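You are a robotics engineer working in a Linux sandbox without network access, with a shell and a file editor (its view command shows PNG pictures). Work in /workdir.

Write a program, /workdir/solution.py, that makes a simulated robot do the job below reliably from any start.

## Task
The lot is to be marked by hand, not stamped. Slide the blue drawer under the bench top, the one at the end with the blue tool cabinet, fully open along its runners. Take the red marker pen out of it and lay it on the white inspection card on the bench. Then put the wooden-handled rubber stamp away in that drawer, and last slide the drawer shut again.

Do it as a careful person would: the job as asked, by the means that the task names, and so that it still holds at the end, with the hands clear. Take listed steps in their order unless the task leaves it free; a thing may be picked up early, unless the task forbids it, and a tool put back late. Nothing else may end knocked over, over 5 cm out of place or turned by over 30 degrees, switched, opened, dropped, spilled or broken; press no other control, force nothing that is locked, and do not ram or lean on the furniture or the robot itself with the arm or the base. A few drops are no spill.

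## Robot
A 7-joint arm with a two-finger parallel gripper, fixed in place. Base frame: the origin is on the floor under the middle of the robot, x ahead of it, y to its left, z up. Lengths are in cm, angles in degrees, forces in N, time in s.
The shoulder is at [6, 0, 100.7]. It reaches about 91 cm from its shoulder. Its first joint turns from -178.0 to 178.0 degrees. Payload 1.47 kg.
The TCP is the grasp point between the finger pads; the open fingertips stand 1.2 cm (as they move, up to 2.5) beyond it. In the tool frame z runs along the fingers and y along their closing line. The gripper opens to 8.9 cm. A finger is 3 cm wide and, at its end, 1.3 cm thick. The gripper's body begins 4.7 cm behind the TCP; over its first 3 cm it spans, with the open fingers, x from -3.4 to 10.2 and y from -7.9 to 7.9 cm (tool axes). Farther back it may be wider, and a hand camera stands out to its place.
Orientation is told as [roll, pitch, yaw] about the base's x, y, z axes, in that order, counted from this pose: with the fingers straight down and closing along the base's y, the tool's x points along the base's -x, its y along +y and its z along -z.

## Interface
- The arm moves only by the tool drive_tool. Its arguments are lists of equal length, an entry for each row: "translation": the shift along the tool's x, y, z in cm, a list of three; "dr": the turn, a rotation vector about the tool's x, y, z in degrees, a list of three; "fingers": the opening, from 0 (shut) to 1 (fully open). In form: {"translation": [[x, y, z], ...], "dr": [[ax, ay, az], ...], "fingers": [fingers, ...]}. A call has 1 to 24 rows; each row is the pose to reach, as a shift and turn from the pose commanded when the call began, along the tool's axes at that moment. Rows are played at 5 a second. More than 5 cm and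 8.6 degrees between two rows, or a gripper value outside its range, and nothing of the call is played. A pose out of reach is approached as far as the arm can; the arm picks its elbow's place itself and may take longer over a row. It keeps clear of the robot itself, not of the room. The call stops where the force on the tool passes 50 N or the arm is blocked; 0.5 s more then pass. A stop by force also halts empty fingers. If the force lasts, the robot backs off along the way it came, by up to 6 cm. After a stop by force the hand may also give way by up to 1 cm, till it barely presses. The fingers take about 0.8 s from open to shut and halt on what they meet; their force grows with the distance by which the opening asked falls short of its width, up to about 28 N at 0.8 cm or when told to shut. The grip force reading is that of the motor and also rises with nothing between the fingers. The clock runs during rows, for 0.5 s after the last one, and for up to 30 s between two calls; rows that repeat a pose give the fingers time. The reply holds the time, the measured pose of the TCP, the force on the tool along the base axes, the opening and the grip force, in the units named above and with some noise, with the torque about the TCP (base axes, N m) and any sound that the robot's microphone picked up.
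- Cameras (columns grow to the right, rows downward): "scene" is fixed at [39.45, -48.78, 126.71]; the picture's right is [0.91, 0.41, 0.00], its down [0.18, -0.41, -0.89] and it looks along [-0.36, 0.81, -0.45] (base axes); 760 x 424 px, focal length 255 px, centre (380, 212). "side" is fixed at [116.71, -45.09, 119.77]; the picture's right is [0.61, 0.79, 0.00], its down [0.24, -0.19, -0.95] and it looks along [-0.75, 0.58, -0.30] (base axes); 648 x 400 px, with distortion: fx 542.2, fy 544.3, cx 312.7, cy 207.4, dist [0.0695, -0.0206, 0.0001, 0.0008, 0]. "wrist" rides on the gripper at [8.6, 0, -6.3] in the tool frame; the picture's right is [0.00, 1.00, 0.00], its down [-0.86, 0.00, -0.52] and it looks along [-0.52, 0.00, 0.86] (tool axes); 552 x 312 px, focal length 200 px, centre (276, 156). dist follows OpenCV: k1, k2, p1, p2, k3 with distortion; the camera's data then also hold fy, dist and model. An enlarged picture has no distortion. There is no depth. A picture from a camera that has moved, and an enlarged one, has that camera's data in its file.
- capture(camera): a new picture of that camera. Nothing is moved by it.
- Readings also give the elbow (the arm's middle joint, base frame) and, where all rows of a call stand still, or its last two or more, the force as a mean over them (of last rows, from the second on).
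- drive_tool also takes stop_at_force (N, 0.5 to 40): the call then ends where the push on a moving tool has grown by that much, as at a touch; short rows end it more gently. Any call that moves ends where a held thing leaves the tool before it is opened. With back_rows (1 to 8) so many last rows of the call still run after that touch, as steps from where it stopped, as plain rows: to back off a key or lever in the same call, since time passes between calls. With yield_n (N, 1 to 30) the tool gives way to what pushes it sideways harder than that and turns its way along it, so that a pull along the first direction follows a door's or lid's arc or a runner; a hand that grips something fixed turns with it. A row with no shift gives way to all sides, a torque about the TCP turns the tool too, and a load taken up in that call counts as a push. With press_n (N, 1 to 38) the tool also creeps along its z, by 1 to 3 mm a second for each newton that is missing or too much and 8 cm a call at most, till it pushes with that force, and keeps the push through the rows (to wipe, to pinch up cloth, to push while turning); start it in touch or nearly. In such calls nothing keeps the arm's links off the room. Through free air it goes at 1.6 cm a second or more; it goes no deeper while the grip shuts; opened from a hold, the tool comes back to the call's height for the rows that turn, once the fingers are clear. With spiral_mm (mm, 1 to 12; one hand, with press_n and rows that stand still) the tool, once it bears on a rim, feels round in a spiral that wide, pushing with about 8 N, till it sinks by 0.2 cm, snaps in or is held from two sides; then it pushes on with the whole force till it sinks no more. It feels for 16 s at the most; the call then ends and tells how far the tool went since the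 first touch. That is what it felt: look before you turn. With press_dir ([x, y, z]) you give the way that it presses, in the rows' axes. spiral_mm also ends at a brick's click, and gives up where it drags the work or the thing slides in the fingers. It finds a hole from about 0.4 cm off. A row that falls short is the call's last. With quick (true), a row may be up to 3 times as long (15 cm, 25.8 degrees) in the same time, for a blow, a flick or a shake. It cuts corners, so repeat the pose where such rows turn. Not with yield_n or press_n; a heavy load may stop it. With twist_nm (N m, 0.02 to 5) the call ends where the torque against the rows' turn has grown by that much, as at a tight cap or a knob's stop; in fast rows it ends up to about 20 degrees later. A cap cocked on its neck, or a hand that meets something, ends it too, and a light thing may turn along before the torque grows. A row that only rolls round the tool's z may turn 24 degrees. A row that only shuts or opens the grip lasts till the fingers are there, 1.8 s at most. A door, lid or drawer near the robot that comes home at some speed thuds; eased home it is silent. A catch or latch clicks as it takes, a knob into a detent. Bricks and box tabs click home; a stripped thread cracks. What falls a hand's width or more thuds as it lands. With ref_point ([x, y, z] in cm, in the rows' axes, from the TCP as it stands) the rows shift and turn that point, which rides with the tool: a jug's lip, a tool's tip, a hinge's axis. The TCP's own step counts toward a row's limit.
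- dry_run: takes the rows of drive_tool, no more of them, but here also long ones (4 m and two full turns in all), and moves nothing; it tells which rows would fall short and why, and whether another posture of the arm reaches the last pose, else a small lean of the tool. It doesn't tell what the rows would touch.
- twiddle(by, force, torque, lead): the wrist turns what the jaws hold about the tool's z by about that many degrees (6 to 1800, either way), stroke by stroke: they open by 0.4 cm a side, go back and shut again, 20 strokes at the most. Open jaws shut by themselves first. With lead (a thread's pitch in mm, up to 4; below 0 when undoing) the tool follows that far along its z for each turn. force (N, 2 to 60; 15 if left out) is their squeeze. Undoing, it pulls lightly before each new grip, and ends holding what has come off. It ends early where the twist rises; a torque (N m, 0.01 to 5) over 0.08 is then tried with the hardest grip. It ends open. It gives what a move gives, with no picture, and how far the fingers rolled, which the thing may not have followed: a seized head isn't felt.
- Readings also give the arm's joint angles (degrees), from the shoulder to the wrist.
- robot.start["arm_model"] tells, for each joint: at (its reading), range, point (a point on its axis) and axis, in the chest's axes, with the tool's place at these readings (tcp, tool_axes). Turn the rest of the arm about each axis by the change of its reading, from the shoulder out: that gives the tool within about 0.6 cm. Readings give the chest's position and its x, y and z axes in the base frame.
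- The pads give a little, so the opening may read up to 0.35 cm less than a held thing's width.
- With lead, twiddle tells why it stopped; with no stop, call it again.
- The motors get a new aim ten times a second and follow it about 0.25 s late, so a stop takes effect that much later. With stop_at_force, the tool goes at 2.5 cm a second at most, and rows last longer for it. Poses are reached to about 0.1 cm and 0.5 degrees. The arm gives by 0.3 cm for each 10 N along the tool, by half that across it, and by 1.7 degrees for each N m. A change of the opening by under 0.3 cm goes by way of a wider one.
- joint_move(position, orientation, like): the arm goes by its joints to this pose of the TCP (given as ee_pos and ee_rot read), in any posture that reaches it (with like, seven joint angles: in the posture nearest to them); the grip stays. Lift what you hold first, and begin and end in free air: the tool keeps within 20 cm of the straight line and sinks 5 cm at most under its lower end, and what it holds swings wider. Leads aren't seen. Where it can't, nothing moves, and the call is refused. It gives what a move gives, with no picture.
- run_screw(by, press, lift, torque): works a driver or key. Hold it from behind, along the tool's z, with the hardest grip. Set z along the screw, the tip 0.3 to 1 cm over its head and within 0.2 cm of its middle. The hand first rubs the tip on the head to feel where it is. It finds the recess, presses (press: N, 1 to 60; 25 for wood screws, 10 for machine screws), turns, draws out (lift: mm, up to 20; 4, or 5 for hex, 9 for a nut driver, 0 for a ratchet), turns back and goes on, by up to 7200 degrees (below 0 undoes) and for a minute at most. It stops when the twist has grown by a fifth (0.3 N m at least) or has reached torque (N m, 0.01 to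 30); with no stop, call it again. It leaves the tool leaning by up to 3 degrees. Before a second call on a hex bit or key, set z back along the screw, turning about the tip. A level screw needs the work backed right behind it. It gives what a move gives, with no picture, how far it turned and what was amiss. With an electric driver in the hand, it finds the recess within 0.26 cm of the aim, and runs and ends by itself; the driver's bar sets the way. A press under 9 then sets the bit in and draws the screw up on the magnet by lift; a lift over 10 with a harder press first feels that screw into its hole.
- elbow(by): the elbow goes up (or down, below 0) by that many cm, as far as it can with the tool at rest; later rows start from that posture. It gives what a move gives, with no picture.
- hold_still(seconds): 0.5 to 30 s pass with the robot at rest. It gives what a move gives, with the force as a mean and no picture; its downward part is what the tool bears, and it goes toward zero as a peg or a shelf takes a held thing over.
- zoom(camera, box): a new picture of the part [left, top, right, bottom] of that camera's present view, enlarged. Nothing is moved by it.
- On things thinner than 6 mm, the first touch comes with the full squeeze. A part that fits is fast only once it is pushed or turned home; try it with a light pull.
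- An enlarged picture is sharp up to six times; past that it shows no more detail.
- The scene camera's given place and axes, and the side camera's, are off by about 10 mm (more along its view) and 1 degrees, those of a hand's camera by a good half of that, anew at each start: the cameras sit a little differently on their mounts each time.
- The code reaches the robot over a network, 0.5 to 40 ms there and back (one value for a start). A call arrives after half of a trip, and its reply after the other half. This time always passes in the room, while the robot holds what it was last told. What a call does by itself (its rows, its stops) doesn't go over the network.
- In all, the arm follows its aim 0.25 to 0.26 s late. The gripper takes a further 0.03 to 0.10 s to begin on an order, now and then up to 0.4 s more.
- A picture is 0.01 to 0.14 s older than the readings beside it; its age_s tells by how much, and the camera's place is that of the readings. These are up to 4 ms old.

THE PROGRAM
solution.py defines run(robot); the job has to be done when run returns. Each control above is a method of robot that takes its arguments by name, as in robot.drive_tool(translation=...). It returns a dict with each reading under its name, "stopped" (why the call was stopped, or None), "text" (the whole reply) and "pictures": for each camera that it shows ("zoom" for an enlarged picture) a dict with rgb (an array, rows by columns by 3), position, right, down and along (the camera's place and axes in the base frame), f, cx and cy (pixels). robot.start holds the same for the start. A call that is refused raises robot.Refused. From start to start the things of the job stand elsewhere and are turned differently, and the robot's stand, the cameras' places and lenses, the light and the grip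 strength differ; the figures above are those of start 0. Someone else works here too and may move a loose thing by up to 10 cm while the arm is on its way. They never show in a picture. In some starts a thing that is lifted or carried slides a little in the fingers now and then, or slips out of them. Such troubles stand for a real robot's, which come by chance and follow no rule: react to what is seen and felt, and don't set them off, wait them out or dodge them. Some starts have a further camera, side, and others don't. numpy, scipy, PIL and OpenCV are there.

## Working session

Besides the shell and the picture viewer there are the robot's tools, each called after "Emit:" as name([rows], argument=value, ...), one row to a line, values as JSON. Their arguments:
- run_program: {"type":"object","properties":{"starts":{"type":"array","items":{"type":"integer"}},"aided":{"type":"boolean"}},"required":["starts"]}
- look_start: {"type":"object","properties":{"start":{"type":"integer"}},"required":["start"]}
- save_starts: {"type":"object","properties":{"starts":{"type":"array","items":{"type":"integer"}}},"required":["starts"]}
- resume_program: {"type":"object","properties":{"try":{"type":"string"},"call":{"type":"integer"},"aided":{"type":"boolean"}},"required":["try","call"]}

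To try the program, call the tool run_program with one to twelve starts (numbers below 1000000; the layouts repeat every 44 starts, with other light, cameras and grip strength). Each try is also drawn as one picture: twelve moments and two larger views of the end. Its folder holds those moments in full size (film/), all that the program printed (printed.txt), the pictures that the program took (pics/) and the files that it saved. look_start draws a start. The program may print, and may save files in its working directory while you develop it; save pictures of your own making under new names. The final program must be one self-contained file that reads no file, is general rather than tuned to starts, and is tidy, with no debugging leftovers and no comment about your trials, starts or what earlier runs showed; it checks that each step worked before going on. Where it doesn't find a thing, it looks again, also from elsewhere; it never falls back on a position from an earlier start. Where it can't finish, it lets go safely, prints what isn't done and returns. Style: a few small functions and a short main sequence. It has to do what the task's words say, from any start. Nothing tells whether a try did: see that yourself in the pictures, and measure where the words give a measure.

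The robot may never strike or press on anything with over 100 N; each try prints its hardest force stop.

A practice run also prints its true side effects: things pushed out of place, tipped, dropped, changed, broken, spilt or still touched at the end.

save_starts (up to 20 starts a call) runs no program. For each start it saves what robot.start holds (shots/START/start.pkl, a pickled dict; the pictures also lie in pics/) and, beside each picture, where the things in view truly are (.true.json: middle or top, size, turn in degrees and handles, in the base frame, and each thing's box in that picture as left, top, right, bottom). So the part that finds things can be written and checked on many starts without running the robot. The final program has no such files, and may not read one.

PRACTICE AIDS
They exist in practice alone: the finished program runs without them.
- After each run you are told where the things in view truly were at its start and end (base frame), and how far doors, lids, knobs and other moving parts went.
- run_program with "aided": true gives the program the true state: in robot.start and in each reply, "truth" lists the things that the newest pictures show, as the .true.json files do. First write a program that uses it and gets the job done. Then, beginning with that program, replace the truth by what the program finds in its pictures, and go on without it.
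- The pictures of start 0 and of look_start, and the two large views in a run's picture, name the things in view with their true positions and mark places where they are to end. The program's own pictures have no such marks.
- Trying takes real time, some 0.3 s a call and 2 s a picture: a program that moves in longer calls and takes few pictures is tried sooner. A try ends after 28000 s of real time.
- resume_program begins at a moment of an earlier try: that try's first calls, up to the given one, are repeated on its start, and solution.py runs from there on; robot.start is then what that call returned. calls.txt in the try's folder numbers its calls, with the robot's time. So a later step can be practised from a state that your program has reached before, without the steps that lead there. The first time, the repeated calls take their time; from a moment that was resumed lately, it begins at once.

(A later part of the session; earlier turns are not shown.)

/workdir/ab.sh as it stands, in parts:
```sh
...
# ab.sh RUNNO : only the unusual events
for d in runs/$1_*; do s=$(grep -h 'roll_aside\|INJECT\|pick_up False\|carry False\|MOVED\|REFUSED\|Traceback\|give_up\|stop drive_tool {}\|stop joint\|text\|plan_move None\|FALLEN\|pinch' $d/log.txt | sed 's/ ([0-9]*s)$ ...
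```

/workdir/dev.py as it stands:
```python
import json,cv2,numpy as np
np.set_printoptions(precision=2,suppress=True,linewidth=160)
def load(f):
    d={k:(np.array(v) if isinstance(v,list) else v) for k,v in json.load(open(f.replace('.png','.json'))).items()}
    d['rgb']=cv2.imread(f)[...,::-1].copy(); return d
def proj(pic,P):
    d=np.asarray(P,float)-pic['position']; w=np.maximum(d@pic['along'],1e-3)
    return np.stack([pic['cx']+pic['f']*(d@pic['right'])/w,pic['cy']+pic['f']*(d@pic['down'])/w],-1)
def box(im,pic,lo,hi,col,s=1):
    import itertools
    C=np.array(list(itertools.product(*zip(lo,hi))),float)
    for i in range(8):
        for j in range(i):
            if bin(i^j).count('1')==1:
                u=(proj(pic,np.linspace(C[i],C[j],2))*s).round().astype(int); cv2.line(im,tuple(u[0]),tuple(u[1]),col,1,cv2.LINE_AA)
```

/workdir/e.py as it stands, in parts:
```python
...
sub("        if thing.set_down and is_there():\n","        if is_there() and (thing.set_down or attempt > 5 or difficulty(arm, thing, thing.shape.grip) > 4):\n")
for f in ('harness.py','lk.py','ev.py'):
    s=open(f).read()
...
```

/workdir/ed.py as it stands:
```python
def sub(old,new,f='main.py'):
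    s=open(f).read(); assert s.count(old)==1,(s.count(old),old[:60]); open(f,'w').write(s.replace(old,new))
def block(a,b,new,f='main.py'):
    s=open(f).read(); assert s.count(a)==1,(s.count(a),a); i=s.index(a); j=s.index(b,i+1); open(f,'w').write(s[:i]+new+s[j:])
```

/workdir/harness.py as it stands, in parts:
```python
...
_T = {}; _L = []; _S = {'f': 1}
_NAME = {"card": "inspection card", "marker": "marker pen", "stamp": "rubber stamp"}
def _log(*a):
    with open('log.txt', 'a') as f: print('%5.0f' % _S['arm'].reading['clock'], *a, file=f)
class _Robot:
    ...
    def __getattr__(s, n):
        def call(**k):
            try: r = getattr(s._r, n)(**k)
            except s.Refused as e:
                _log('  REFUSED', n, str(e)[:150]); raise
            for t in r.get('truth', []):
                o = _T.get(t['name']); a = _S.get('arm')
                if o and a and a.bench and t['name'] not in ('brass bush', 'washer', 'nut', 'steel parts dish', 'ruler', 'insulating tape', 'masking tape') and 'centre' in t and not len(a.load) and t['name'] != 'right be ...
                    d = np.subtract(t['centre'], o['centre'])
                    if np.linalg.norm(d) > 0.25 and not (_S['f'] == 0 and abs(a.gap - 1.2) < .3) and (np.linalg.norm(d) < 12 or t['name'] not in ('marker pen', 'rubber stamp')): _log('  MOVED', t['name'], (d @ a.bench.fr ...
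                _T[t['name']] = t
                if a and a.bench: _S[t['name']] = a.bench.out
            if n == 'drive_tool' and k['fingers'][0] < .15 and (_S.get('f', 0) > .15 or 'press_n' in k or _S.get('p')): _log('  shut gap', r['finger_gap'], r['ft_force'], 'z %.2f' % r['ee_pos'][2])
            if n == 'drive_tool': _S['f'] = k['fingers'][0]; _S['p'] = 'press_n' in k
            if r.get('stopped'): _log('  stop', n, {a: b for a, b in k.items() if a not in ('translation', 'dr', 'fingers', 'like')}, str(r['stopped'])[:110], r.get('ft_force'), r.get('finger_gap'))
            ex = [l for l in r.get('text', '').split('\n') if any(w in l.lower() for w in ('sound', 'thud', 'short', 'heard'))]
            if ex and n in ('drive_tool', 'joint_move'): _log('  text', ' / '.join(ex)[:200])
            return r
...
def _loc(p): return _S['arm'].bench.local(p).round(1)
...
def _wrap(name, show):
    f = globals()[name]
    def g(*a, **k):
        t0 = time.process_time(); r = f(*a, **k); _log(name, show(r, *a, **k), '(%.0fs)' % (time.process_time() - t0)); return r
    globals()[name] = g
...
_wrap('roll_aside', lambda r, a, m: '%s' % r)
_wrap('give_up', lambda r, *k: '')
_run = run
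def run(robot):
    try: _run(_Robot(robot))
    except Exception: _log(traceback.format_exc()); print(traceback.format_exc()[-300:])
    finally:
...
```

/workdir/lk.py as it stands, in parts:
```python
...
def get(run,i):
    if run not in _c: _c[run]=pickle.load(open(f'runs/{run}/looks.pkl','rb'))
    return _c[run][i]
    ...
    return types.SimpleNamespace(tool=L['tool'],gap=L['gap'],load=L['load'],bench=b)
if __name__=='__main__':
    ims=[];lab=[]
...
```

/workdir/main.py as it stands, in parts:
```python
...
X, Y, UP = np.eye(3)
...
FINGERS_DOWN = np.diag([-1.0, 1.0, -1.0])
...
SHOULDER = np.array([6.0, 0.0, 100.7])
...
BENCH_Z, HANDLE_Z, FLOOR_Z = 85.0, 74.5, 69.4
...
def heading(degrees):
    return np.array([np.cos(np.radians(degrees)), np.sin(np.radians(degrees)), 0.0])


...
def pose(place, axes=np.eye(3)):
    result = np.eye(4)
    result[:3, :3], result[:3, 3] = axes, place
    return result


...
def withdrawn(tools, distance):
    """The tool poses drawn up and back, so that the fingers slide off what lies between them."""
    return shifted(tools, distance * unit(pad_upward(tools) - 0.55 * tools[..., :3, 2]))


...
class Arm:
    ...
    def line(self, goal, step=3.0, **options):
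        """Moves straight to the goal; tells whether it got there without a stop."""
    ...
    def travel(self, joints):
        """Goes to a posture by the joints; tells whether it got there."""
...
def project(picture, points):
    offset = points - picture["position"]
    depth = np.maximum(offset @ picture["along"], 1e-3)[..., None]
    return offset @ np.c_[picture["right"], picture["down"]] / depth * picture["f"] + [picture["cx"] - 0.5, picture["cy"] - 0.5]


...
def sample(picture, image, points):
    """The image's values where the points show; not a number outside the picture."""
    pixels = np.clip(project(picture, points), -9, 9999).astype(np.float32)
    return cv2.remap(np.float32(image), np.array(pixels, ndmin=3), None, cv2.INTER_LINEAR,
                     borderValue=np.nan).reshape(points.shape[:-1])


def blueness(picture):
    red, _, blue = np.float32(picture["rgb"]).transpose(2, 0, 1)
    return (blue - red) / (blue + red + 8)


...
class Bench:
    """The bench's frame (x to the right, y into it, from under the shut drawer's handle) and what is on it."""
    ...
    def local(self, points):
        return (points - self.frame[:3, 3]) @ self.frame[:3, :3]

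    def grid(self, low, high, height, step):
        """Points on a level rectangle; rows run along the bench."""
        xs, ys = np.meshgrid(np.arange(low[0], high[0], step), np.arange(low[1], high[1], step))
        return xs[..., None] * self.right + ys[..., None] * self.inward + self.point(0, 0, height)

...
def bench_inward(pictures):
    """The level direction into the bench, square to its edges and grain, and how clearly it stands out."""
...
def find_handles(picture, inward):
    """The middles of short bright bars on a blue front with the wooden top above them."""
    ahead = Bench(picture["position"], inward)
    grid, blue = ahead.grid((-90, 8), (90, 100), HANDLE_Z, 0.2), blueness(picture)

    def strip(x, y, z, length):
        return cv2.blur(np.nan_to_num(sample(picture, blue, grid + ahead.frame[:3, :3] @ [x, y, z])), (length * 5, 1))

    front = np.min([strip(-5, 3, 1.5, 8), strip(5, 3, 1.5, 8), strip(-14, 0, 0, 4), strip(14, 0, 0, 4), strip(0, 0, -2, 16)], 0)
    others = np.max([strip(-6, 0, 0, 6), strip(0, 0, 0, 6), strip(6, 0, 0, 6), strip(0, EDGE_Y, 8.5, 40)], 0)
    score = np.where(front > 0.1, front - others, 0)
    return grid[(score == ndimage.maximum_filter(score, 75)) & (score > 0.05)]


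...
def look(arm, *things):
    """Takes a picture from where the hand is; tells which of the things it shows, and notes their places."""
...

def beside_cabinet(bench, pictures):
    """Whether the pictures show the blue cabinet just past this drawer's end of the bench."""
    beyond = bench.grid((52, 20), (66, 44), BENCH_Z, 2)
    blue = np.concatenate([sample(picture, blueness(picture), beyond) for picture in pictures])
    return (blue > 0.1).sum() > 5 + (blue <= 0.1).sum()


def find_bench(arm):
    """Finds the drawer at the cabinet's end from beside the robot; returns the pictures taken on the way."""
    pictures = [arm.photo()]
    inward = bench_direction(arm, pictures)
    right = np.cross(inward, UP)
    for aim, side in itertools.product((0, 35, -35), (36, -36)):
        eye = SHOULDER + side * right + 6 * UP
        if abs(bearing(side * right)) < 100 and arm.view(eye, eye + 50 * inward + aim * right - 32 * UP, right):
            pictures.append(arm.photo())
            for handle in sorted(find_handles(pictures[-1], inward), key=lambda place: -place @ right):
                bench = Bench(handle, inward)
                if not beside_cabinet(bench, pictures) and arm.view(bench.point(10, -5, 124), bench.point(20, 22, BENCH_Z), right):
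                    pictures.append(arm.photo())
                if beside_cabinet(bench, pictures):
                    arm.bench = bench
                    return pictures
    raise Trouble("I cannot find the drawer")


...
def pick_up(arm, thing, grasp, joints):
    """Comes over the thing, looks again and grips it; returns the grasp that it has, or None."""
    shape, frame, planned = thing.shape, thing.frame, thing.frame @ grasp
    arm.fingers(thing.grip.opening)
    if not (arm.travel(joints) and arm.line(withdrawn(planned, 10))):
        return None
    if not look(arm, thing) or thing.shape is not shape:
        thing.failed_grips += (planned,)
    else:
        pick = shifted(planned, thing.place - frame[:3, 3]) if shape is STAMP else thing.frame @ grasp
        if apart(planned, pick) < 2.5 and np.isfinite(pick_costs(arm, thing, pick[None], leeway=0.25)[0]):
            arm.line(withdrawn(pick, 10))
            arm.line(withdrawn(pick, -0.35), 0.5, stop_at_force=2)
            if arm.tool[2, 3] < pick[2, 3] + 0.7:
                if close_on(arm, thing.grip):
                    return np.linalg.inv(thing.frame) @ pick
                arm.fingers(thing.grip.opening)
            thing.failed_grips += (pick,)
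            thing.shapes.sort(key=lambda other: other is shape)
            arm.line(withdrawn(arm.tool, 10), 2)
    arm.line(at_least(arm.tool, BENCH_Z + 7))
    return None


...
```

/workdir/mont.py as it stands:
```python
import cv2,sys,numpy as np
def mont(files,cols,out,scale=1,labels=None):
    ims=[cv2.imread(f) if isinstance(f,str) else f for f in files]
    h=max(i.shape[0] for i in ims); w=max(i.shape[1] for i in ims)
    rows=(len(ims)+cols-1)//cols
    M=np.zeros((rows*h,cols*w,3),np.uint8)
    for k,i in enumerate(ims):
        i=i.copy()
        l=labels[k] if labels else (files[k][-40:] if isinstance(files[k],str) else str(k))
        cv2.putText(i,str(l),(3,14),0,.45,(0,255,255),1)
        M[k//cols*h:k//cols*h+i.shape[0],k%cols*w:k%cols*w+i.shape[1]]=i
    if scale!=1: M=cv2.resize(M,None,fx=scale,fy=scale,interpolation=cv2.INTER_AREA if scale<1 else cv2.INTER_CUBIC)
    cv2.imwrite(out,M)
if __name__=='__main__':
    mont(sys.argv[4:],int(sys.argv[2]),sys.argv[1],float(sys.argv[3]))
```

View /workdir/v/a.png

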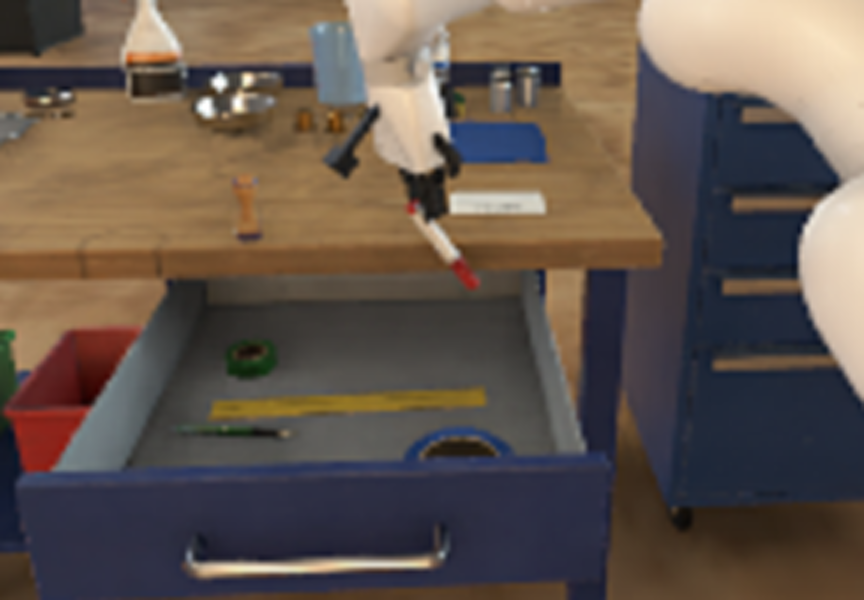

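```bash
cd /workdir && python3 - <<'E'
from ed import *
sub('''                _T[t['name']] = t
''','''                if a and len(a.load) and t['name'] == _S.get('held') and 'ee_pos' in r:
                    tool = pose(r['ee_pos'], Rotation.from_euler('xyz', r['ee_rot'], degrees=True).as_matrix() @ FINGERS_DOWN)
                    c = (np.array(t['centre']) - tool[:3, 3]) @ tool[:3, :3]
                    if _S.get('inhand') is None: _S['inhand'] = c
                    elif np.linalg.norm(c - _S['inhand']) > 0.25 and r['finger_gap'] > .9 and _S['f'] < .15 and (n != 'drive_tool' or k['fingers'][0] < .15): _log('  SLID', t['name'][:6], _S['inhand'].round(1), (c - _S['inhand']).round(1), 'at', _loc(tool[:3, 3])); _S['inhand'] = c
                _T[t['name']] = t
''','harness.py')
sub('''_wrap('give_up', lambda r, *k: '')
''','''_wrap('give_up', lambda r, *k: '')
_pd = put_down
def put_down(arm, thing, *a):
    _S['held'] = _NAME[thing.name]; _S['inhand'] = None; _pd(arm, thing, *a)
''','harness.py')
E
sed -i "s/FALLEN\\\\|pinch/SLID\\\\|pinch/; s/cut -c1-70/cut -c1-90/" ab.sh; cat ab.sh | cut -c1-260; cat main.py harness.py > solution.py
```

```text
#!/bin/bash
# ab.sh RUNNO : only the unusual events
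for d in runs/$1_*; do s=$(grep -h 'roll_aside\|INJECT\|pick_up False\|carry False\|MOVED\|REFUSED\|Traceback\|give_up\|stop drive_tool {}\|stop joint\|text\|plan_move None\|SLID\|pinch' $d/log.txt | sed 's/ ([0-9]*s)$//; s/^ *//; s/stop drive_tool {} stopped 
```

Emit:
run_program(starts=[105,112,113,114,115,116,117,118,119,120,121,122], aided=true)

```text
start 105: the program ran to its end; ended at 161 s after 94 calls; force stops 0; side effects: none; picture: runs/029_start105/film.png
truly, at the start (base frame, cm): right bench drawer middle [91.6, -23.7, 72.6], slid to 0.0 (shut 0.0, open 38.0); inspection card middle [74.5, -32.6, 85.1], turned 44.0 degrees; rubber stamp middle [90.9, -4.6, 88.9], turned 145.0 degrees
truly, at the end (base frame, cm): right bench drawer middle [91.6, -23.7, 72.6], slid to 0.0 (shut 0.0, open 38.0); marker pen middle [74.2, -32.8, 86.1], turned -46.0 degrees; inspection card middle [74.4, -32.5, 85.1], turned 44.0 degrees; rubber stamp middle [97.3, -13.2, 73.3], turned -151.0 degrees
truly, parts that move: right bench drawer slides from 0 (shut) to 380 (open) mm: 0 at the start, 0 to 380 on the way, 0 at the end
The job is done.

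start 112: the program ran to its end; ended at 37 s after 25 calls; force stops 0; side effects: none; picture: runs/029_start112/film.png
truly, at the start (base frame, cm): right bench drawer middle [87.3, 13.8, 72.6], slid to 0.0 (shut 0.0, open 38.0); inspection card middle [92.4, -8.9, 85.1], turned -153.0 degrees; rubber stamp middle [76.0, 28.5, 88.9], turned -29.0 degrees
truly, at the end (base frame, cm): right bench drawer middle [87.3, 13.8, 72.6], slid to 0.0 (shut 0.0, open 38.0); inspection card middle [92.4, -8.9, 85.1], turned -153.0 degrees; rubber stamp middle [76.0, 28.5, 88.9], turned -29.0 degrees
truly, parts that move: right bench drawer slides from 0 (shut) to 380 (open) mm: 0 at the start, 0 to 0 on the way, 0 at the end
Stopped because I cannot see the drawer's handle. Not done: open the drawer, lay the marker on the card, put the stamp in the drawer, shut the drawer.

start 113: the program ran to its end; ended at 280 s after 158 calls; force stops 0; side effects: none; picture: runs/029_start113/film.png
truly, at the start (base frame, cm): right bench drawer middle [57.0, 56.5, 72.6], slid to 0.0 (shut 0.0, open 38.0); inspection card middle [45.5, 43.8, 85.1], turned -50.0 degrees; rubber stamp middle [27.8, 45.5, 88.9], turned -2.0 degrees
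truly, at the end (base frame, cm): right bench drawer middle [57.0, 56.5, 72.6], slid to 0.0 (shut 0.0, open 38.0); marker pen middle [45.4, 43.4, 86.2], turned -50.0 degrees; inspection card middle [45.5, 43.9, 85.1], turned -50.0 degrees; rubber stamp middle [45.8, 50.7, 73.3], turned -11.0 degrees
truly, parts that move: right bench drawer slides from 0 (shut) to 380 (open) mm: 0 at the start, 0 to 380 on the way, 0 at the end
The job is done.

start 114: the program ran to its end; ended at 261 s after 151 calls; force stops 0; side effects: none; picture: runs/029_start114/film.png
truly, at the start (base frame, cm): right bench drawer middle [87.3, -7.4, 72.6], slid to 0.0 (shut 0.0, open 38.0); inspection card middle [85.2, 9.4, 85.1], turned 78.0 degrees; rubber stamp middle [61.7, 12.3, 88.9], turned -81.0 degrees
truly, at the end (base frame, cm): right bench drawer middle [87.3, -7.4, 72.6], slid to 0.0 (shut 0.0, open 38.0); inspection card middle [85.1, 9.6, 85.1], turned 77.0 degrees; rubber stamp middle [86.5, -6.8, 71.0], turned -92.0 degrees; pen middle [75.0, -2.7, 69.9], turned -53.0 degrees; masking tape middle [92.6, -19.1, 70.6], turned -45.0 degrees
truly, parts that move: right bench drawer slides from 0 (shut) to 380 (open) mm: 0 at the start, 0 to 380 on the way, 0 at the end
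The job is done.

start 115: the program ran to its end; ended at 208 s after 115 calls; force stops 0; side effects: none; picture: runs/029_start115/film.png
truly, at the start (base frame, cm): right bench drawer middle [87.3, -0.3, 72.6], slid to 0.0 (shut 0.0, open 38.0); inspection card middle [84.5, 0.4, 85.1], turned -162.0 degrees; rubber stamp middle [90.2, 26.3, 88.9], turned -75.0 degrees
truly, at the end (base frame, cm): right bench drawer middle [87.3, -0.3, 72.6], slid to 0.0 (shut 0.0, open 38.0); marker pen middle [84.8, 0.3, 86.1], turned -175.0 degrees; inspection card middle [84.5, 0.4, 85.1], turned -162.0 degrees; rubber stamp middle [87.3, 1.9, 73.3], turned -74.0 degrees; masking tape middle [92.6, -12.0, 70.6], turned -45.0 degrees; pen middle [79.1, 4.4, 69.9], turned -53.0 degrees
truly, parts that move: right bench drawer slides from 0 (shut) to 380 (open) mm: 0 at the start, 0 to 380 on the way, 0 at the end; parts scale tare button slides from 0 (shut) to 2 (open) mm: -0 at the start, -0 to -0 on the way, -0 at the end
The job is done.

start 116: the program ran to its end; ended at 188 s after 109 calls; force stops 0; side effects: none; picture: runs/029_start116/film.png
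truly, at the start (base frame, cm): right bench drawer middle [66.5, -57.0, 72.6], slid to 0.0 (shut 0.0, open 38.0); inspection card middle [55.3, -44.2, 85.1], turned 106.0 degrees; rubber stamp middle [71.0, -41.4, 88.9], turned 153.0 degrees
truly, at the end (base frame, cm): right bench drawer middle [66.5, -57.0, 72.6], slid to 0.0 (shut 0.0, open 38.0); marker pen middle [55.2, -44.3, 86.1], turned -76.0 degrees; inspection card middle [55.3, -44.2, 85.1], turned 106.0 degrees; rubber stamp middle [65.6, -55.3, 73.3], turned 144.0 degrees; pen middle [60.5, -45.0, 69.9], turned -98.0 degrees; masking tape middle [62.0, -69.0, 70.6], turned -90.0 degrees
truly, parts that move: right bench drawer slides from 0 (shut) to 380 (open) mm: 0 at the start, 0 to 380 on the way, 0 at the end; parts scale tare button slides from 0 (shut) to 2 (open) mm: -0 at the start, -0 to -0 on the way, -0 at the end
The job is done.

start 117: the program ran to its end; ended at 274 s after 169 calls; force stops 0; side effects: none; picture: runs/029_start117/film.png
truly, at the start (base frame, cm): right bench drawer middle [91.5, 8.0, 72.6], slid to 0.0 (shut 0.0, open 38.0); inspection card middle [78.6, -10.5, 85.1], turned 11.0 degrees; rubber stamp middle [90.4, 18.8, 88.9], turned -98.0 degrees
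truly, at the end (base frame, cm): right bench drawer middle [91.5, 8.0, 72.6], slid to -0.0 (shut 0.0, open 38.0); marker pen middle [79.2, -10.7, 86.1], turned 177.0 degrees; inspection card middle [78.6, -10.5, 85.1], turned 11.0 degrees; rubber stamp middle [90.9, 9.3, 73.3], turned -3.0 degrees; masking tape middle [87.0, -4.0, 70.6], turned -90.0 degrees
truly, parts that move: right bench drawer slides from 0 (shut) to 380 (open) mm: 0 at the start, 0 to 380 on the way, -0 at the end
The job is done.

start 118: the program ran to its end; ended at 157 s after 90 calls; force stops 0; side effects: none; picture: runs/029_start118/film.png
truly, at the start (base frame, cm): right bench drawer middle [52.0, 61.5, 72.6], slid to 0.0 (shut 0.0, open 38.0); inspection card middle [57.8, 59.8, 85.1], turned 126.0 degrees; rubber stamp middle [40.6, 49.0, 88.9], turned 5.0 degrees
truly, at the end (base frame, cm): right bench drawer middle [52.0, 61.5, 72.6], slid to -0.0 (shut 0.0, open 38.0); marker pen middle [58.3, 59.8, 86.1], turned 66.0 degrees; inspection card middle [57.8, 59.8, 85.1], turned 126.0 degrees; rubber stamp middle [50.8, 58.5, 73.3], turned 16.0 degrees; masking tape middle [64.0, 57.0, 70.6], turned 0.0 degrees; pen middle [40.0, 63.6, 69.9], turned -8.0 degrees
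truly, parts that move: right bench drawer slides from 0 (shut) to 380 (open) mm: 0 at the start, 0 to 380 on the way, -0 at the end
The job is done.

start 119: the program ran to its end; ended at 161 s after 86 calls; force stops 0; side effects: none; picture: runs/029_start119/film.png
truly, at the start (base frame, cm): right bench drawer middle [80.3, -0.4, 72.6], slid to 0.0 (shut 0.0, open 38.0); inspection card middle [76.9, -0.6, 85.1], turned 111.0 degrees; rubber stamp middle [84.6, 24.2, 88.9], turned 6.0 degrees
truly, at the end (base frame, cm): right bench drawer middle [80.3, -0.4, 72.6], slid to -0.0 (shut 0.0, open 38.0); marker pen middle [77.0, -0.6, 86.1], turned 127.0 degrees; inspection card middle [77.0, -0.6, 85.1], turned 111.0 degrees; rubber stamp middle [78.6, 0.2, 73.3], turned 4.0 degrees; masking tape middle [85.6, -12.0, 70.6], turned -45.0 degrees
truly, parts that move: right bench drawer slides from 0 (shut) to 380 (open) mm: 0 at the start, 0 to 380 on the way, -0 at the end
The job is done.

start 120: the program ran to its end; ended at 171 s after 100 calls; force stops 0; side effects: none; picture: runs/029_start120/film.png
truly, at the start (base frame, cm): right bench drawer middle [0.4, 80.3, 72.6], slid to 0.0 (shut 0.0, open 38.0); inspection card middle [13.0, 75.9, 85.1], turned 41.0 degrees; rubber stamp middle [-17.2, 50.3, 88.9], turned 128.0 degrees
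truly, at the end (base frame, cm): right bench drawer middle [0.4, 80.3, 72.6], slid to 0.0 (shut 0.0, open 38.0); marker pen middle [13.1, 76.6, 86.1], turned 58.0 degrees; inspection card middle [13.0, 76.0, 85.1], turned 41.0 degrees; rubber stamp middle [-0.2, 79.0, 73.3], turned 110.0 degrees; masking tape middle [12.0, 85.6, 70.6], turned 45.0 degrees; pen middle [-8.3, 72.0, 69.9], turned 37.0 degrees
truly, parts that move: right bench drawer slides from 0 (shut) to 380 (open) mm: 0 at the start, 0 to 380 on the way, 0 at the end
The job is done.

start 121: the program ran to its end; ended at 179 s after 103 calls; force stops 0; side effects: none; picture: runs/029_start121/film.png
truly, at the start (base frame, cm): right bench drawer middle [76.5, 43.0, 72.6], slid to 0.0 (shut 0.0, open 38.0); inspection card middle [66.4, 21.6, 85.1], turned -167.0 degrees; rubber stamp middle [68.2, 58.7, 88.9], turned 60.0 degrees
truly, at the end (base frame, cm): right bench drawer middle [76.5, 43.0, 72.6], slid to -0.0 (shut 0.0, open 38.0); marker pen middle [66.5, 21.6, 86.1], turned 12.0 degrees; inspection card middle [66.4, 21.6, 85.1], turned -167.0 degrees; rubber stamp middle [78.4, 41.7, 73.3], turned 99.0 degrees; masking tape middle [72.0, 31.0, 70.6], turned -90.0 degrees; pen middle [77.7, 55.0, 69.9], turned -98.0 degrees
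truly, parts that move: right bench drawer slides from 0 (shut) to 380 (open) mm: 0 at the start, 0 to 380 on the way, -0 at the end
The job is done.

start 122: the program ran to its end; ended at 215 s after 126 calls; force stops 0; side effects: none; picture: runs/029_start122/film.png
truly, at the start (base frame, cm): right bench drawer middle [57.0, 56.5, 72.6], slid to 0.0 (shut 0.0, open 38.0); inspection card middle [80.1, 42.5, 85.1], turned -22.0 degrees; rubber stamp middle [16.4, 58.6, 88.9], turned 154.0 degrees
truly, at the end (base frame, cm): right bench drawer middle [57.0, 56.5, 72.6], slid to 0.0 (shut 0.0, open 38.0); marker pen middle [79.9, 42.9, 86.1], turned -157.0 degrees; inspection card middle [80.0, 42.5, 85.1], turned -24.0 degrees; rubber stamp middle [43.1, 53.4, 73.3], turned 122.0 degrees
truly, parts that move: right bench drawer slides from 0 (shut) to 380 (open) mm: 0 at the start, 0 to 380 on the way, 0 at the end; parts scale tare button slides from 0 (shut) to 2 (open) mm: -0 at the start, -0 to -0 on the way, -0 at the end
The job is done.
```

```bash
cd /workdir && ./ab.sh 029; cat runs/029_start112/log.txt | cut -c1-150; ls runs/029_start112/pics
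```

```text
start105: 
start112: 37 give_up 
start113: 51 pinch 1.35|74 SLID marker [-0.1 0.1 2.4] [-0.5 -0.1 3.4] at [-11.5 -25. 75.6]|74 LEFT|76 carry False gap 1.14 at [-11.5 -25. 75.6]|80 pinch 0.91|120 MOVED marker pen [-5.9 -5.6 0.1] 72|131 pick_up False gap 3.01|131 pinch 3.45
start114: 48 pinch 1.99|93 MOVED marker pen [8.5 3.6 0. ] 0|104 pick_up False gap 3.02|136 SLID marker [0.8 0.1 3.1] [-0.1 0. 0.2] at [-16.7 18.1 94.3]|174 LEFT|176 carry False gap 0.00 at [-29. 13.5 95.8]|248 thud
start115: 58 pinch 1.85
start116: 46 pinch 2.21|176 thud
start117: 66 pinch 0.92|111 MOVED marker pen [ 6.2 -5.7 -0.1] 36|122 pick_up False gap 3.01|125 pinch 2.36
start118: 
start119: 
start120: 99 REFUSED joint_move it found no way there; nothing moved|100 REFUSED joint_move it found no way there; nothing moved
start121: 86 SLID marker [0. 0.1 1.6] [-0. 0. 0.2] at [14. 2.9 91.3]
start122: 72 MOVED marker pen [0.3 0. 0. ] 4
    0 bench_direction 44.4 n1 (0s)
    2 find_bench n2 shoulder [-79.9 -43.4 100.7] (1s)
   12 mount_error [ 0.51 -0.44 -0.83 -0.45 -1.05  0.03] doubt 0.032 n4 (1s)
   16 mount_error [ 0.14 -0.3  -0.79 -0.2  -0.7   0.12] doubt 0.019 n5 (2s)
   16   see#0 card f200 0.99  [-12.5  12.5  85. ] yaw -106 err [0.45 0.26] 1 tilt 0
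   16   see#1 stamp f200 0.37  [-32.7   6.8  85. ] yaw -155 err [ 18.3  -20.22] 8 tilt 0
   16   see#2 stamp f599 0.37  [-32.2   6.9  85. ] yaw -147 err [ 18.82 -20.14] 17 tilt 0
   25   see#3 stamp f200 0.55  [-10.   4.  85.] yaw -146 err [ 40.95 -22.97] 17 tilt 0
   25   see#4 stamp f781 0.61  [-9.6  4.8 85. ] yaw 30 err [ 41.43 -22.22] 14 tilt 0
   37 sight_handle None (4s)
   37 give_up  (0s)
000_scene.json
000_scene.png
000_side.json
000_side.png
000_wrist.json
000_wrist.png
001_wrist.json
001_wrist.png
003_wrist.json
003_wrist.png
007_wrist.json
007_wrist.png
011_wrist.json
011_wrist.png
013_wrist.json
013_wrist.png
014_wrist.json
014_wrist.png
016_zoom.json
016_zoom.png
020_wrist.json
020_wrist.png
021_zoom.json
021_zoom.png
023_wrist.json
023_wrist.png
026_wrist.json
026_wrist.png
028_wrist.json
028_wrist.png
031_wrist.json
031_wrist.png
```

```bash
cd /workdir && cat > fb.py <<'E'
import sys,json,glob
exec(open('main.py').read())
from dev import load
from mont import mont
np.set_printoptions(precision=2,suppress=True,linewidth=170)
run=sys.argv[1]
fs=sorted(glob.glob(f'runs/{run}/pics/*_wrist.png'))[:int(sys.argv[2]) if len(sys.argv)>2 else 4]
ps=[load(f) for f in fs]
for p in ps:
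    for k in ('position','right','down','along'): p[k]=np.array(p[k],float)
inw=bench_inward(ps[:1])[0]
ims=[]
for p in ps:
    im=p['rgb'][...,::-1].copy()
    for h in find_handles(p,inw):
        b=Bench(h,inw); print(h,b.local(SHOULDER),beside_cabinet(b,ps[:2]))
        cv2.circle(im,tuple(np.int32(project(p,h))),6,(0,0,255),2)
        for u in project(p,b.grid((52,20),(66,44),BENCH_Z,2).reshape(-1,3)): cv2.circle(im,tuple(np.int32(u)),1,(0,255,0),-1)
    ims.append(im)
mont(ims,2,'v/a.png',1.3,[f[-14:] for f in fs])
E
python3 fb.py 029_start112
```

```text
[ 94.72 -28.41  74.5 ] [-82.26 -43.73 100.7 ] False
[72.9   0.87 74.5 ] [-46.06 -48.53 100.7 ] False
```

View /workdir/v/a.png

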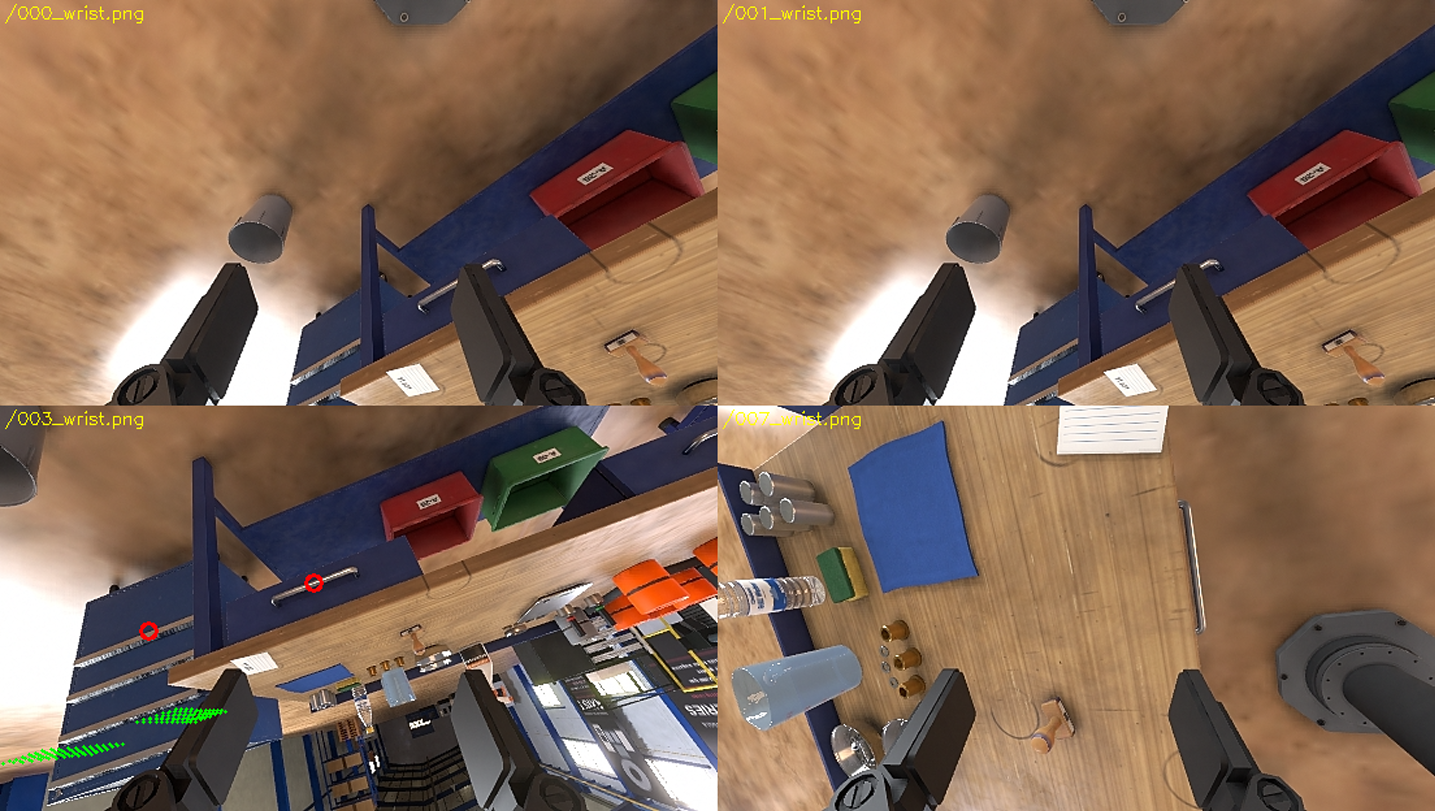

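```bash
cd /workdir && cat dev.py | head -20; cat > fb2.py <<'E'
import sys,json,glob,pickle,os
exec(open('main.py').read().replace("    return grid[(score == ndimage.maximum_filter(score, 75)) & (score > 0.05)]","    m=(score == ndimage.maximum_filter(score, 75)) & (score > 0.02); return list(zip(grid[m],score[m]))"))
from dev import load
from multiprocessing import Pool
def one(d):
    try:
        fs=sorted(glob.glob(f'{d}/pics/*_wrist.png'))[1:]
        log=open(d+'/log.txt').read()
        import re
        n=int(re.search(r'find_bench n(\d+)',log).group(1)); m=re.search(r'bench_direction (\S+) n(\d+)',log); inw=heading(float(m.group(1))); n0=int(m.group(2))
        if '029_start112' in d: true=np.array([72.9,.87,74.5])
        else: true=pickle.load(open(d+'/looks.pkl','rb'))[-1]['bench'][:3,3]+74.5*UP
        ps=[load(f) for f in fs[:n]]
        for p in ps:
            for k in ('position','right','down','along'): p[k]=np.array(p[k],float)
        out=[]
        for h,s in find_handles(ps[n0],inw):
            b=Bench(h,inw); r=[]
            for lo,hi in (((10,4),(34,28)),((52,20),(66,44))):
                v=np.concatenate([sample(p,blueness(p),b.grid(lo,hi,BENCH_Z,2)) for p in ps[:n0+1]]); v=v[np.isfinite(v)]
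                r+=[len(v),(v<-.12).mean() if len(v) else -1,(v>.1).mean() if len(v) else -1]
            out.append((d[5:],np.linalg.norm(h-true),*Bench(true,inw).local(h)[:2],s,*r,n-n0))
        return out
    except Exception as e: return []
if __name__=='__main__':
    ds=[d for d in sorted(glob.glob('runs/0[12]*')) if os.path.exists(d+'/log.txt') and d[5:8]>='011']
    with Pool(6) as P: R=sum(P.map(one,ds),[])
    pickle.dump(R,open('fb2.pkl','wb'))
    np.set_printoptions(precision=2,suppress=True,linewidth=170)
    T=np.array([r[1:] for r in R if r[1]<8]); print(len(ds),len(T)); print('dist x y score | n wood blue | n wood blue | views'); print(np.percentile(T,[0,2,10,50,90,100],axis=0))
    for r in R:
        if r[1]>=8 and r[4]>.035: print(r[0],np.array(r[2:]))
E
nproc; time python3 fb2.py 2>&1 | tail -70
```

```text
import json,cv2,numpy as np
np.set_printoptions(precision=2,suppress=True,linewidth=160)
def load(f):
    d={k:(np.array(v) if isinstance(v,list) else v) for k,v in json.load(open(f.replace('.png','.json'))).items()}
    d['rgb']=cv2.imread(f)[...,::-1].copy(); return d
def proj(pic,P):
    d=np.asarray(P,float)-pic['position']; w=np.maximum(d@pic['along'],1e-3)
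    return np.stack([pic['cx']+pic['f']*(d@pic['right'])/w,pic['cy']+pic['f']*(d@pic['down'])/w],-1)
def box(im,pic,lo,hi,col,s=1):
    import itertools
    C=np.array(list(itertools.product(*zip(lo,hi))),float)
    for i in range(8):
        for j in range(i):
            if bin(i^j).count('1')==1:
                u=(proj(pic,np.linspace(C[i],C[j],2))*s).round().astype(int); cv2.line(im,tuple(u[0]),tuple(u[1]),col,1,cv2.LINE_AA)
2
115 112
dist x y score | n wood blue | n wood blue | views
[[  0.08  -3.17  -1.99   0.16 144.     0.44   0.    72.     0.     0.42   1.  ]
 [  0.31  -2.65  -1.45   0.23 152.1    0.46   0.    75.22   0.     0.5    1.  ]
 [  0.65  -2.16  -1.04   0.25 171.2    0.64   0.    84.     0.     0.72   1.  ]
 [  1.37  -0.82  -0.04   0.32 288.     0.84   0.    84.     0.     0.95   1.  ]
 [  2.55   1.27   0.7    0.37 288.     1.     0.   164.6    0.18   1.     1.  ]
 [  3.17   2.74   1.56   0.42 563.     1.     0.   170.     0.39   1.     3.  ]]
012_start33 [ 75.44  -6.27   0.04 165.     0.26   0.55  84.     1.     0.     2.  ]
027_start33 [ 83.64  -6.43   0.05 145.     0.5    0.41  84.     1.     0.     2.  ]
028_start100 [ 34.85  -1.44   0.04 450.     0.05   0.3   21.     0.     1.     1.  ]
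028_start105 [ 46.12 -10.46   0.04 223.     0.23   0.55  77.     0.53   0.43   1.  ]
029_start105 [ 45.01 -10.08   0.04 232.     0.2    0.59  79.     0.49   0.48   1.  ]
029_start112 [ 33.67  -4.98   0.06 145.     0.1    0.61  84.     0.27   0.7    1.  ]
real	0m33.585s
user	0m50.154s
sys	0m13.936s
```

```bash
cd /workdir && python3 - <<'E'
from ed import *
sub('''    """The middles of short bright bars on a blue front with the wooden top above them."""''','''    """The middles of short bright bars on a blue front with the wooden top above them, the clearest first."""''')
sub('''    return grid[(score == ndimage.maximum_filter(score, 75)) & (score > 0.05)]
''','''    peaks = (score == ndimage.maximum_filter(score, 75)) & (score > 0.09)
    return grid[peaks][np.argsort(-score[peaks])]
''')
block('def beside_cabinet','def find_bench','''def beside_cabinet(bench, pictures):
    """Whether the pictures show that the wooden top ends just past this drawer, and the blue cabinet beyond."""
    top, beyond = (np.concatenate([sample(picture, blueness(picture), bench.grid(*part, BENCH_Z, 2)) for picture in pictures])
                   for part in (((10, 4), (34, 28)), ((52, 20), (66, 44))))
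    return (top < -0.12).sum() > 5 + 3 * (top > 0.1).sum() and (beyond > 0.1).sum() > 5 + (beyond <= 0.1).sum()


''')
sub('''sorted(find_handles(pictures[-1], inward), key=lambda place: -place @ right):''','''find_handles(pictures[-1], inward):''')
E
sed -n '/^def beside_cabinet/,/^def calibrate/p' main.py
python3 - <<'E'
import pickle,glob
import os; os.chdir('/workdir')
exec(open('main.py').read().replace("return grid[peaks][np.argsort(-score[peaks])]","return np.sort(score[peaks])[::-1]").replace('score > 0.09','score > 0.03'))
S=[]
for f in sorted(glob.glob('runs/02*/handles.pkl')):
    for p,F,n,t in pickle.load(open(f,'rb')):
        s=find_handles(p,F[:3,1]); S.append((s[0],s[1] if len(s)>1 else 0))
print(len(S),np.percentile(S,[0,2,10,50,90,100],axis=0).round(2))
R=pickle.load(open('fb2.pkl','rb')); print(max(r[7] for r in R if r[1]<8))
E
```

```text
def beside_cabinet(bench, pictures):
    """Whether the pictures show that the wooden top ends just past this drawer, and the blue cabinet beyond."""
    top, beyond = (np.concatenate([sample(picture, blueness(picture), bench.grid(*part, BENCH_Z, 2)) for picture in pictures])
                   for part in (((10, 4), (34, 28)), ((52, 20), (66, 44))))
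    return (top < -0.12).sum() > 5 + 3 * (top > 0.1).sum() and (beyond > 0.1).sum() > 5 + (beyond <= 0.1).sum()


def find_bench(arm):
    """Finds the drawer at the cabinet's end from beside the robot; returns the pictures taken on the way."""
    pictures = [arm.photo()]
    inward = bench_direction(arm, pictures)
    right = np.cross(inward, UP)
    for aim, side in itertools.product((0, 35, -35), (36, -36)):
        eye = SHOULDER + side * right + 6 * UP
        if abs(bearing(side * right)) < 100 and arm.view(eye, eye + 50 * inward + aim * right - 32 * UP, right):
            pictures.append(arm.photo())
            for handle in find_handles(pictures[-1], inward):
                bench = Bench(handle, inward)
                if not beside_cabinet(bench, pictures) and arm.view(bench.point(10, -5, 124), bench.point(20, 22, BENCH_Z), right):
                    pictures.append(arm.photo())
                if beside_cabinet(bench, pictures):
                    arm.bench = bench
                    return pictures
    raise Trouble("I cannot find the drawer")


def calibrate(arm, pictures):
147 [[0.25 0.  ]
 [0.27 0.  ]
 [0.29 0.  ]
 [0.34 0.  ]
 [0.39 0.  ]
 [0.45 0.03]]
0.0
```

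```bash
cd /workdir && grep -c REFUSED runs/0[12]*/log.txt | grep -v ':0' | tr '\n' ' '; echo; grep -B6 -A4 REFUSED runs/029_start120/log.txt | cut -c1-150; sed -n 50,70p runs/029_start120/calls.txt | paste -sd' '
```

```text
runs/029_start120/log.txt:2 
   87   see#10 marker f200 0.81  [ 6.1  8.5 85. ] yaw 11 err [-0.34  0.34] -2 tilt 0
   87   see#11 card f200 0.59  [ 6.  8. 85.] yaw -5 err [0.03 0.18] -1 tilt 0
   87   see#12 stamp f200 0.14 FALLEN [ 7.8 10.3 85. ] yaw -24 err [41.4  -0.81] 73 tilt 0
   94   see#13 stamp f200 0.66  [-33.7  11.2  85. ] yaw -97 err [-0.12  0.13] 0 tilt 0
   94   see#14 stamp f615 0.92  [-33.6  11.2  85. ] yaw 99 err [-0.07  0.09] 16 tilt 0
   94 plan_move stamp  grasp [-0.  -0.2  7.2] tilt 12 -> [ -1.4 -18.8  69.4] carry z 89 (2s)
   99   REFUSED joint_move it found no way there; nothing moved
  100   REFUSED joint_move it found no way there; nothing moved
  105   see#15 stamp f200 0.66  [-33.6  11.2  85. ] yaw 96 err [-0.05  0.1 ] 13 tilt 0
  105   see#16 stamp f500 0.84  [-33.6  11.2  85. ] yaw -87 err [-0.06  0.1 ] 10 tilt 0
  112   shut gap 3.1 [0.6, -0.4, -0.3] z 91.83
  113 pick_up True gap 3.10 (2s)
50 87.1 s capture 51 87.4 s capture 52 87.7 s capture 53 90.1 s joint_move 54 91.8 s joint_move 55 93.5 s joint_move 56 93.5 s capture 57 94.0 s zoom 58 97.8 s drive_tool 59 99.0 s joint_move 60 100.0 s joint_move 61 101.1 s joint_move 62 102.6 s joint_move 63 104.4 s joint_move 64 105.1 s drive_tool 65 105.1 s capture 66 105.7 s zoom 67 106.9 s drive_tool 68 111.6 s drive_tool 69 113.1 s drive_tool 70 115.8 s drive_tool
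```

```bash
cd /workdir && python3 - <<'E'
from ed import *
sub('''    if not (arm.travel(joints) and arm.line(withdrawn(planned, 10))):
        return None
    if not look(arm, thing) or thing.shape is not shape:
''','''    if not (arm.travel(joints) and arm.line(withdrawn(planned, 10)) and look(arm, thing) and thing.shape is shape):
''')
E
awk 'length>120{print FNR": "$0}' main.py
```

```text
100:     result[..., :3, :3] = start[..., :3, :3] @ Rotation.from_rotvec(share * spin_between(start, end), degrees=True).as_matrix()
184:             joints = np.clip(joints + step / np.maximum(1, np.abs(step).max(1, keepdims=True) / 20), self.low, self.high)
313:             return max(0, min(7, free[0] - 0.5, free[-1] - 0.5) - free.min()) + 3 * np.isinf(self.model.strain(way)).mean()
345:         _, _, joints = self.model.choose(tools[:, None], np.where(self.clearance(tools, self.opening) > 4, costs, np.inf))
355:     camera = mount @ pose(error[:3], Rotation.from_rotvec(error[3:], degrees=True).as_matrix()) @ np.linalg.inv(mount) @ camera
356:     return dict(picture, mount=mount, position=camera[:3, 3], right=camera[:3, 0], down=camera[:3, 1], along=camera[:3, 2])
362:     return offset @ np.c_[picture["right"], picture["down"]] / depth * picture["f"] + [picture["cx"] - 0.5, picture["cy"] - 0.5]
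427:         """Distance from the bench, its surroundings, the drawer and, with a margin, the job's things on the bench top."""
429:         solids = [((-150, EDGE_Y, 80.5), (42, 80, BENCH_Z)), ((-150, 52, 80), (42, 80, 110)), ((45, -5, 0), (130, 80, 100)),
456:     votes = np.exp(-((angles - tried[:, None] + 90) % 180 - 90) ** 2 / 2) * lengths ** 1.5 * (np.linalg.norm(middles, axis=1) < 130)
472:     front = np.min([strip(-5, 3, 1.5, 8), strip(5, 3, 1.5, 8), strip(-14, 0, 0, 4), strip(14, 0, 0, 4), strip(0, 0, -2, 16)], 0)
495:             found = cv2.BFMatcher().knnMatch(looks, looks2, 2, mask=np.uint8(spatial.distance.cdist(places, places2) < 4))
517:     return np.array([radius * heading(angle) + height * UP for radius, height in profile for angle in range(0, 360, 30)])
601:     beside = np.r_[dots((0.5, 2, 3.5), (-2.1, 2.1), [1.5]), dots((-3.5, -2.5), np.array([-1, 1]) * (width / 2 + 0.6), [height / 2])]
602:     return Shape((7.8, width, height), [("stamp", 0.4, apply(frame, KNOB)), ("stamp", 0.3, apply(frame, outline(5.8, 2.8, 1.1))),
616:             cv2.fillConvexPoly(mask, cv2.convexHull(np.int32(np.clip(project(picture, corners), -5000, 5000).round())), 1)
643:     purple = ramp(1.5 * red - 2.5 * green + blue, 0.15, 0.35) * ramp(blue - green, 0.0, 0.15) * ramp(red - green, 0.4, 0.28)
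647:             "stamp": np.maximum(purple, ramp(orange, 0.01, 0.08) * ramp(orange, 0.4, 0.28) * ramp(green - blue, 0.55, 0.4)),
743:     drawer = [((0, -21, 108), (0, -25, FLOOR_Z)), ((-6, -14, 102), (-4, -12, FLOOR_Z)), ((8, -24, 102), (4, -29, FLOOR_Z))]
744:     top = [((x, y - 18, 122), (x, y, BENCH_Z)) for x, y in ((-10, 20), (-32, 20), (12, 22), (-25, 36), (-10, 8), (5, 36))]
763:         if arm.view(SHOULDER + 42 * heading(azimuth) + 22 * UP, SHOULDER + 58 * heading(azimuth) - 15 * UP, heading(azimuth + 90)):
770:     top, beyond = (np.concatenate([sample(picture, blueness(picture), bench.grid(*part, BENCH_Z, 2)) for picture in pictures])
786:                 if not beside_cabinet(bench, pictures) and arm.view(bench.point(10, -5, 124), bench.point(20, 22, BENCH_Z), right):
797:     for count, (x, y, z, spin) in enumerate(((-30, 8, 118, 60), (-12, 0, 122, 0), (-25, 14, 112, -60), (-5, 10, 115, 90), (-35, 0, 120, 0))):
838:     grasps = bench.frame @ np.array([backed(pose((along, -bench.out, HANDLE_Z), turn(X, tilt) @ hand_axes(side, swing)), 1.2)
840:     awkward = np.array([(swing / 60) ** 2 + (along / 12) ** 2 + (tilt - 58) ** 2 / 2000 for _, tilt, swing, along in options])
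867:             at_stop = reach == goal and not arm.line(shifted(arm.tool, 3.5 * way), 0.08, stop_at_force=10) and arm.gap > 0.7
903:     for yaw, pitch, lean, place in itertools.product(grip.yaws, (-25, -12, 0, 12, 25, 38, 48, 58), grip.leans, grip.places):
905:         grasps.append(shifted(grasp, max(0, -apply(grasp, tips)[:, 2].min()) * pad_upward(grasp) / pad_upward(grasp)[2]))
912:     return np.where(clearance > 0.2, np.maximum(0, 1 - clearance / 1.5) + 0.3 * np.maximum(0, 1 - clearance / 4), np.inf)
935:     poses = np.concatenate([path, np.stack([withdrawn(picks, 4), shifted(picks, 4 * UP), shifted(picks, 9 * UP)], 1)], 1)
965:     """The best grasp, carrying path and first posture that take the thing to one of the goals; None if there is none."""
1001:     costs = np.abs(np.linalg.norm(places - SHOULDER, axis=1) - 58) / 25 + 3 * ramp(bench.room(BENCH_Z, places, thing), 9, 4)
1021:     return frames, 3 * ramp(np.minimum(bench.room(FLOOR_Z, rim, thing), bench.distance(rim, thing) - 2.5).min(1), 4, 0) ** 2
1124:     for side, lean, place, lead in itertools.product((0, 180), (0, 4, 8, 12, 16), (-5, -3, 0, 3), np.arange(-0.8, 1.1, 0.2)):
1142:     if arm.travel(joints) and arm.line(withdrawn(touch, 8)) and look(arm, marker) and apart(planned, marker.frame) < 1.2:
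1204:     card, marker, stamp = Thing("card", [CARD], (BENCH_Z,)), Thing("marker", [MARKER]), Thing("stamp", list(STAMP_SHAPES))
```

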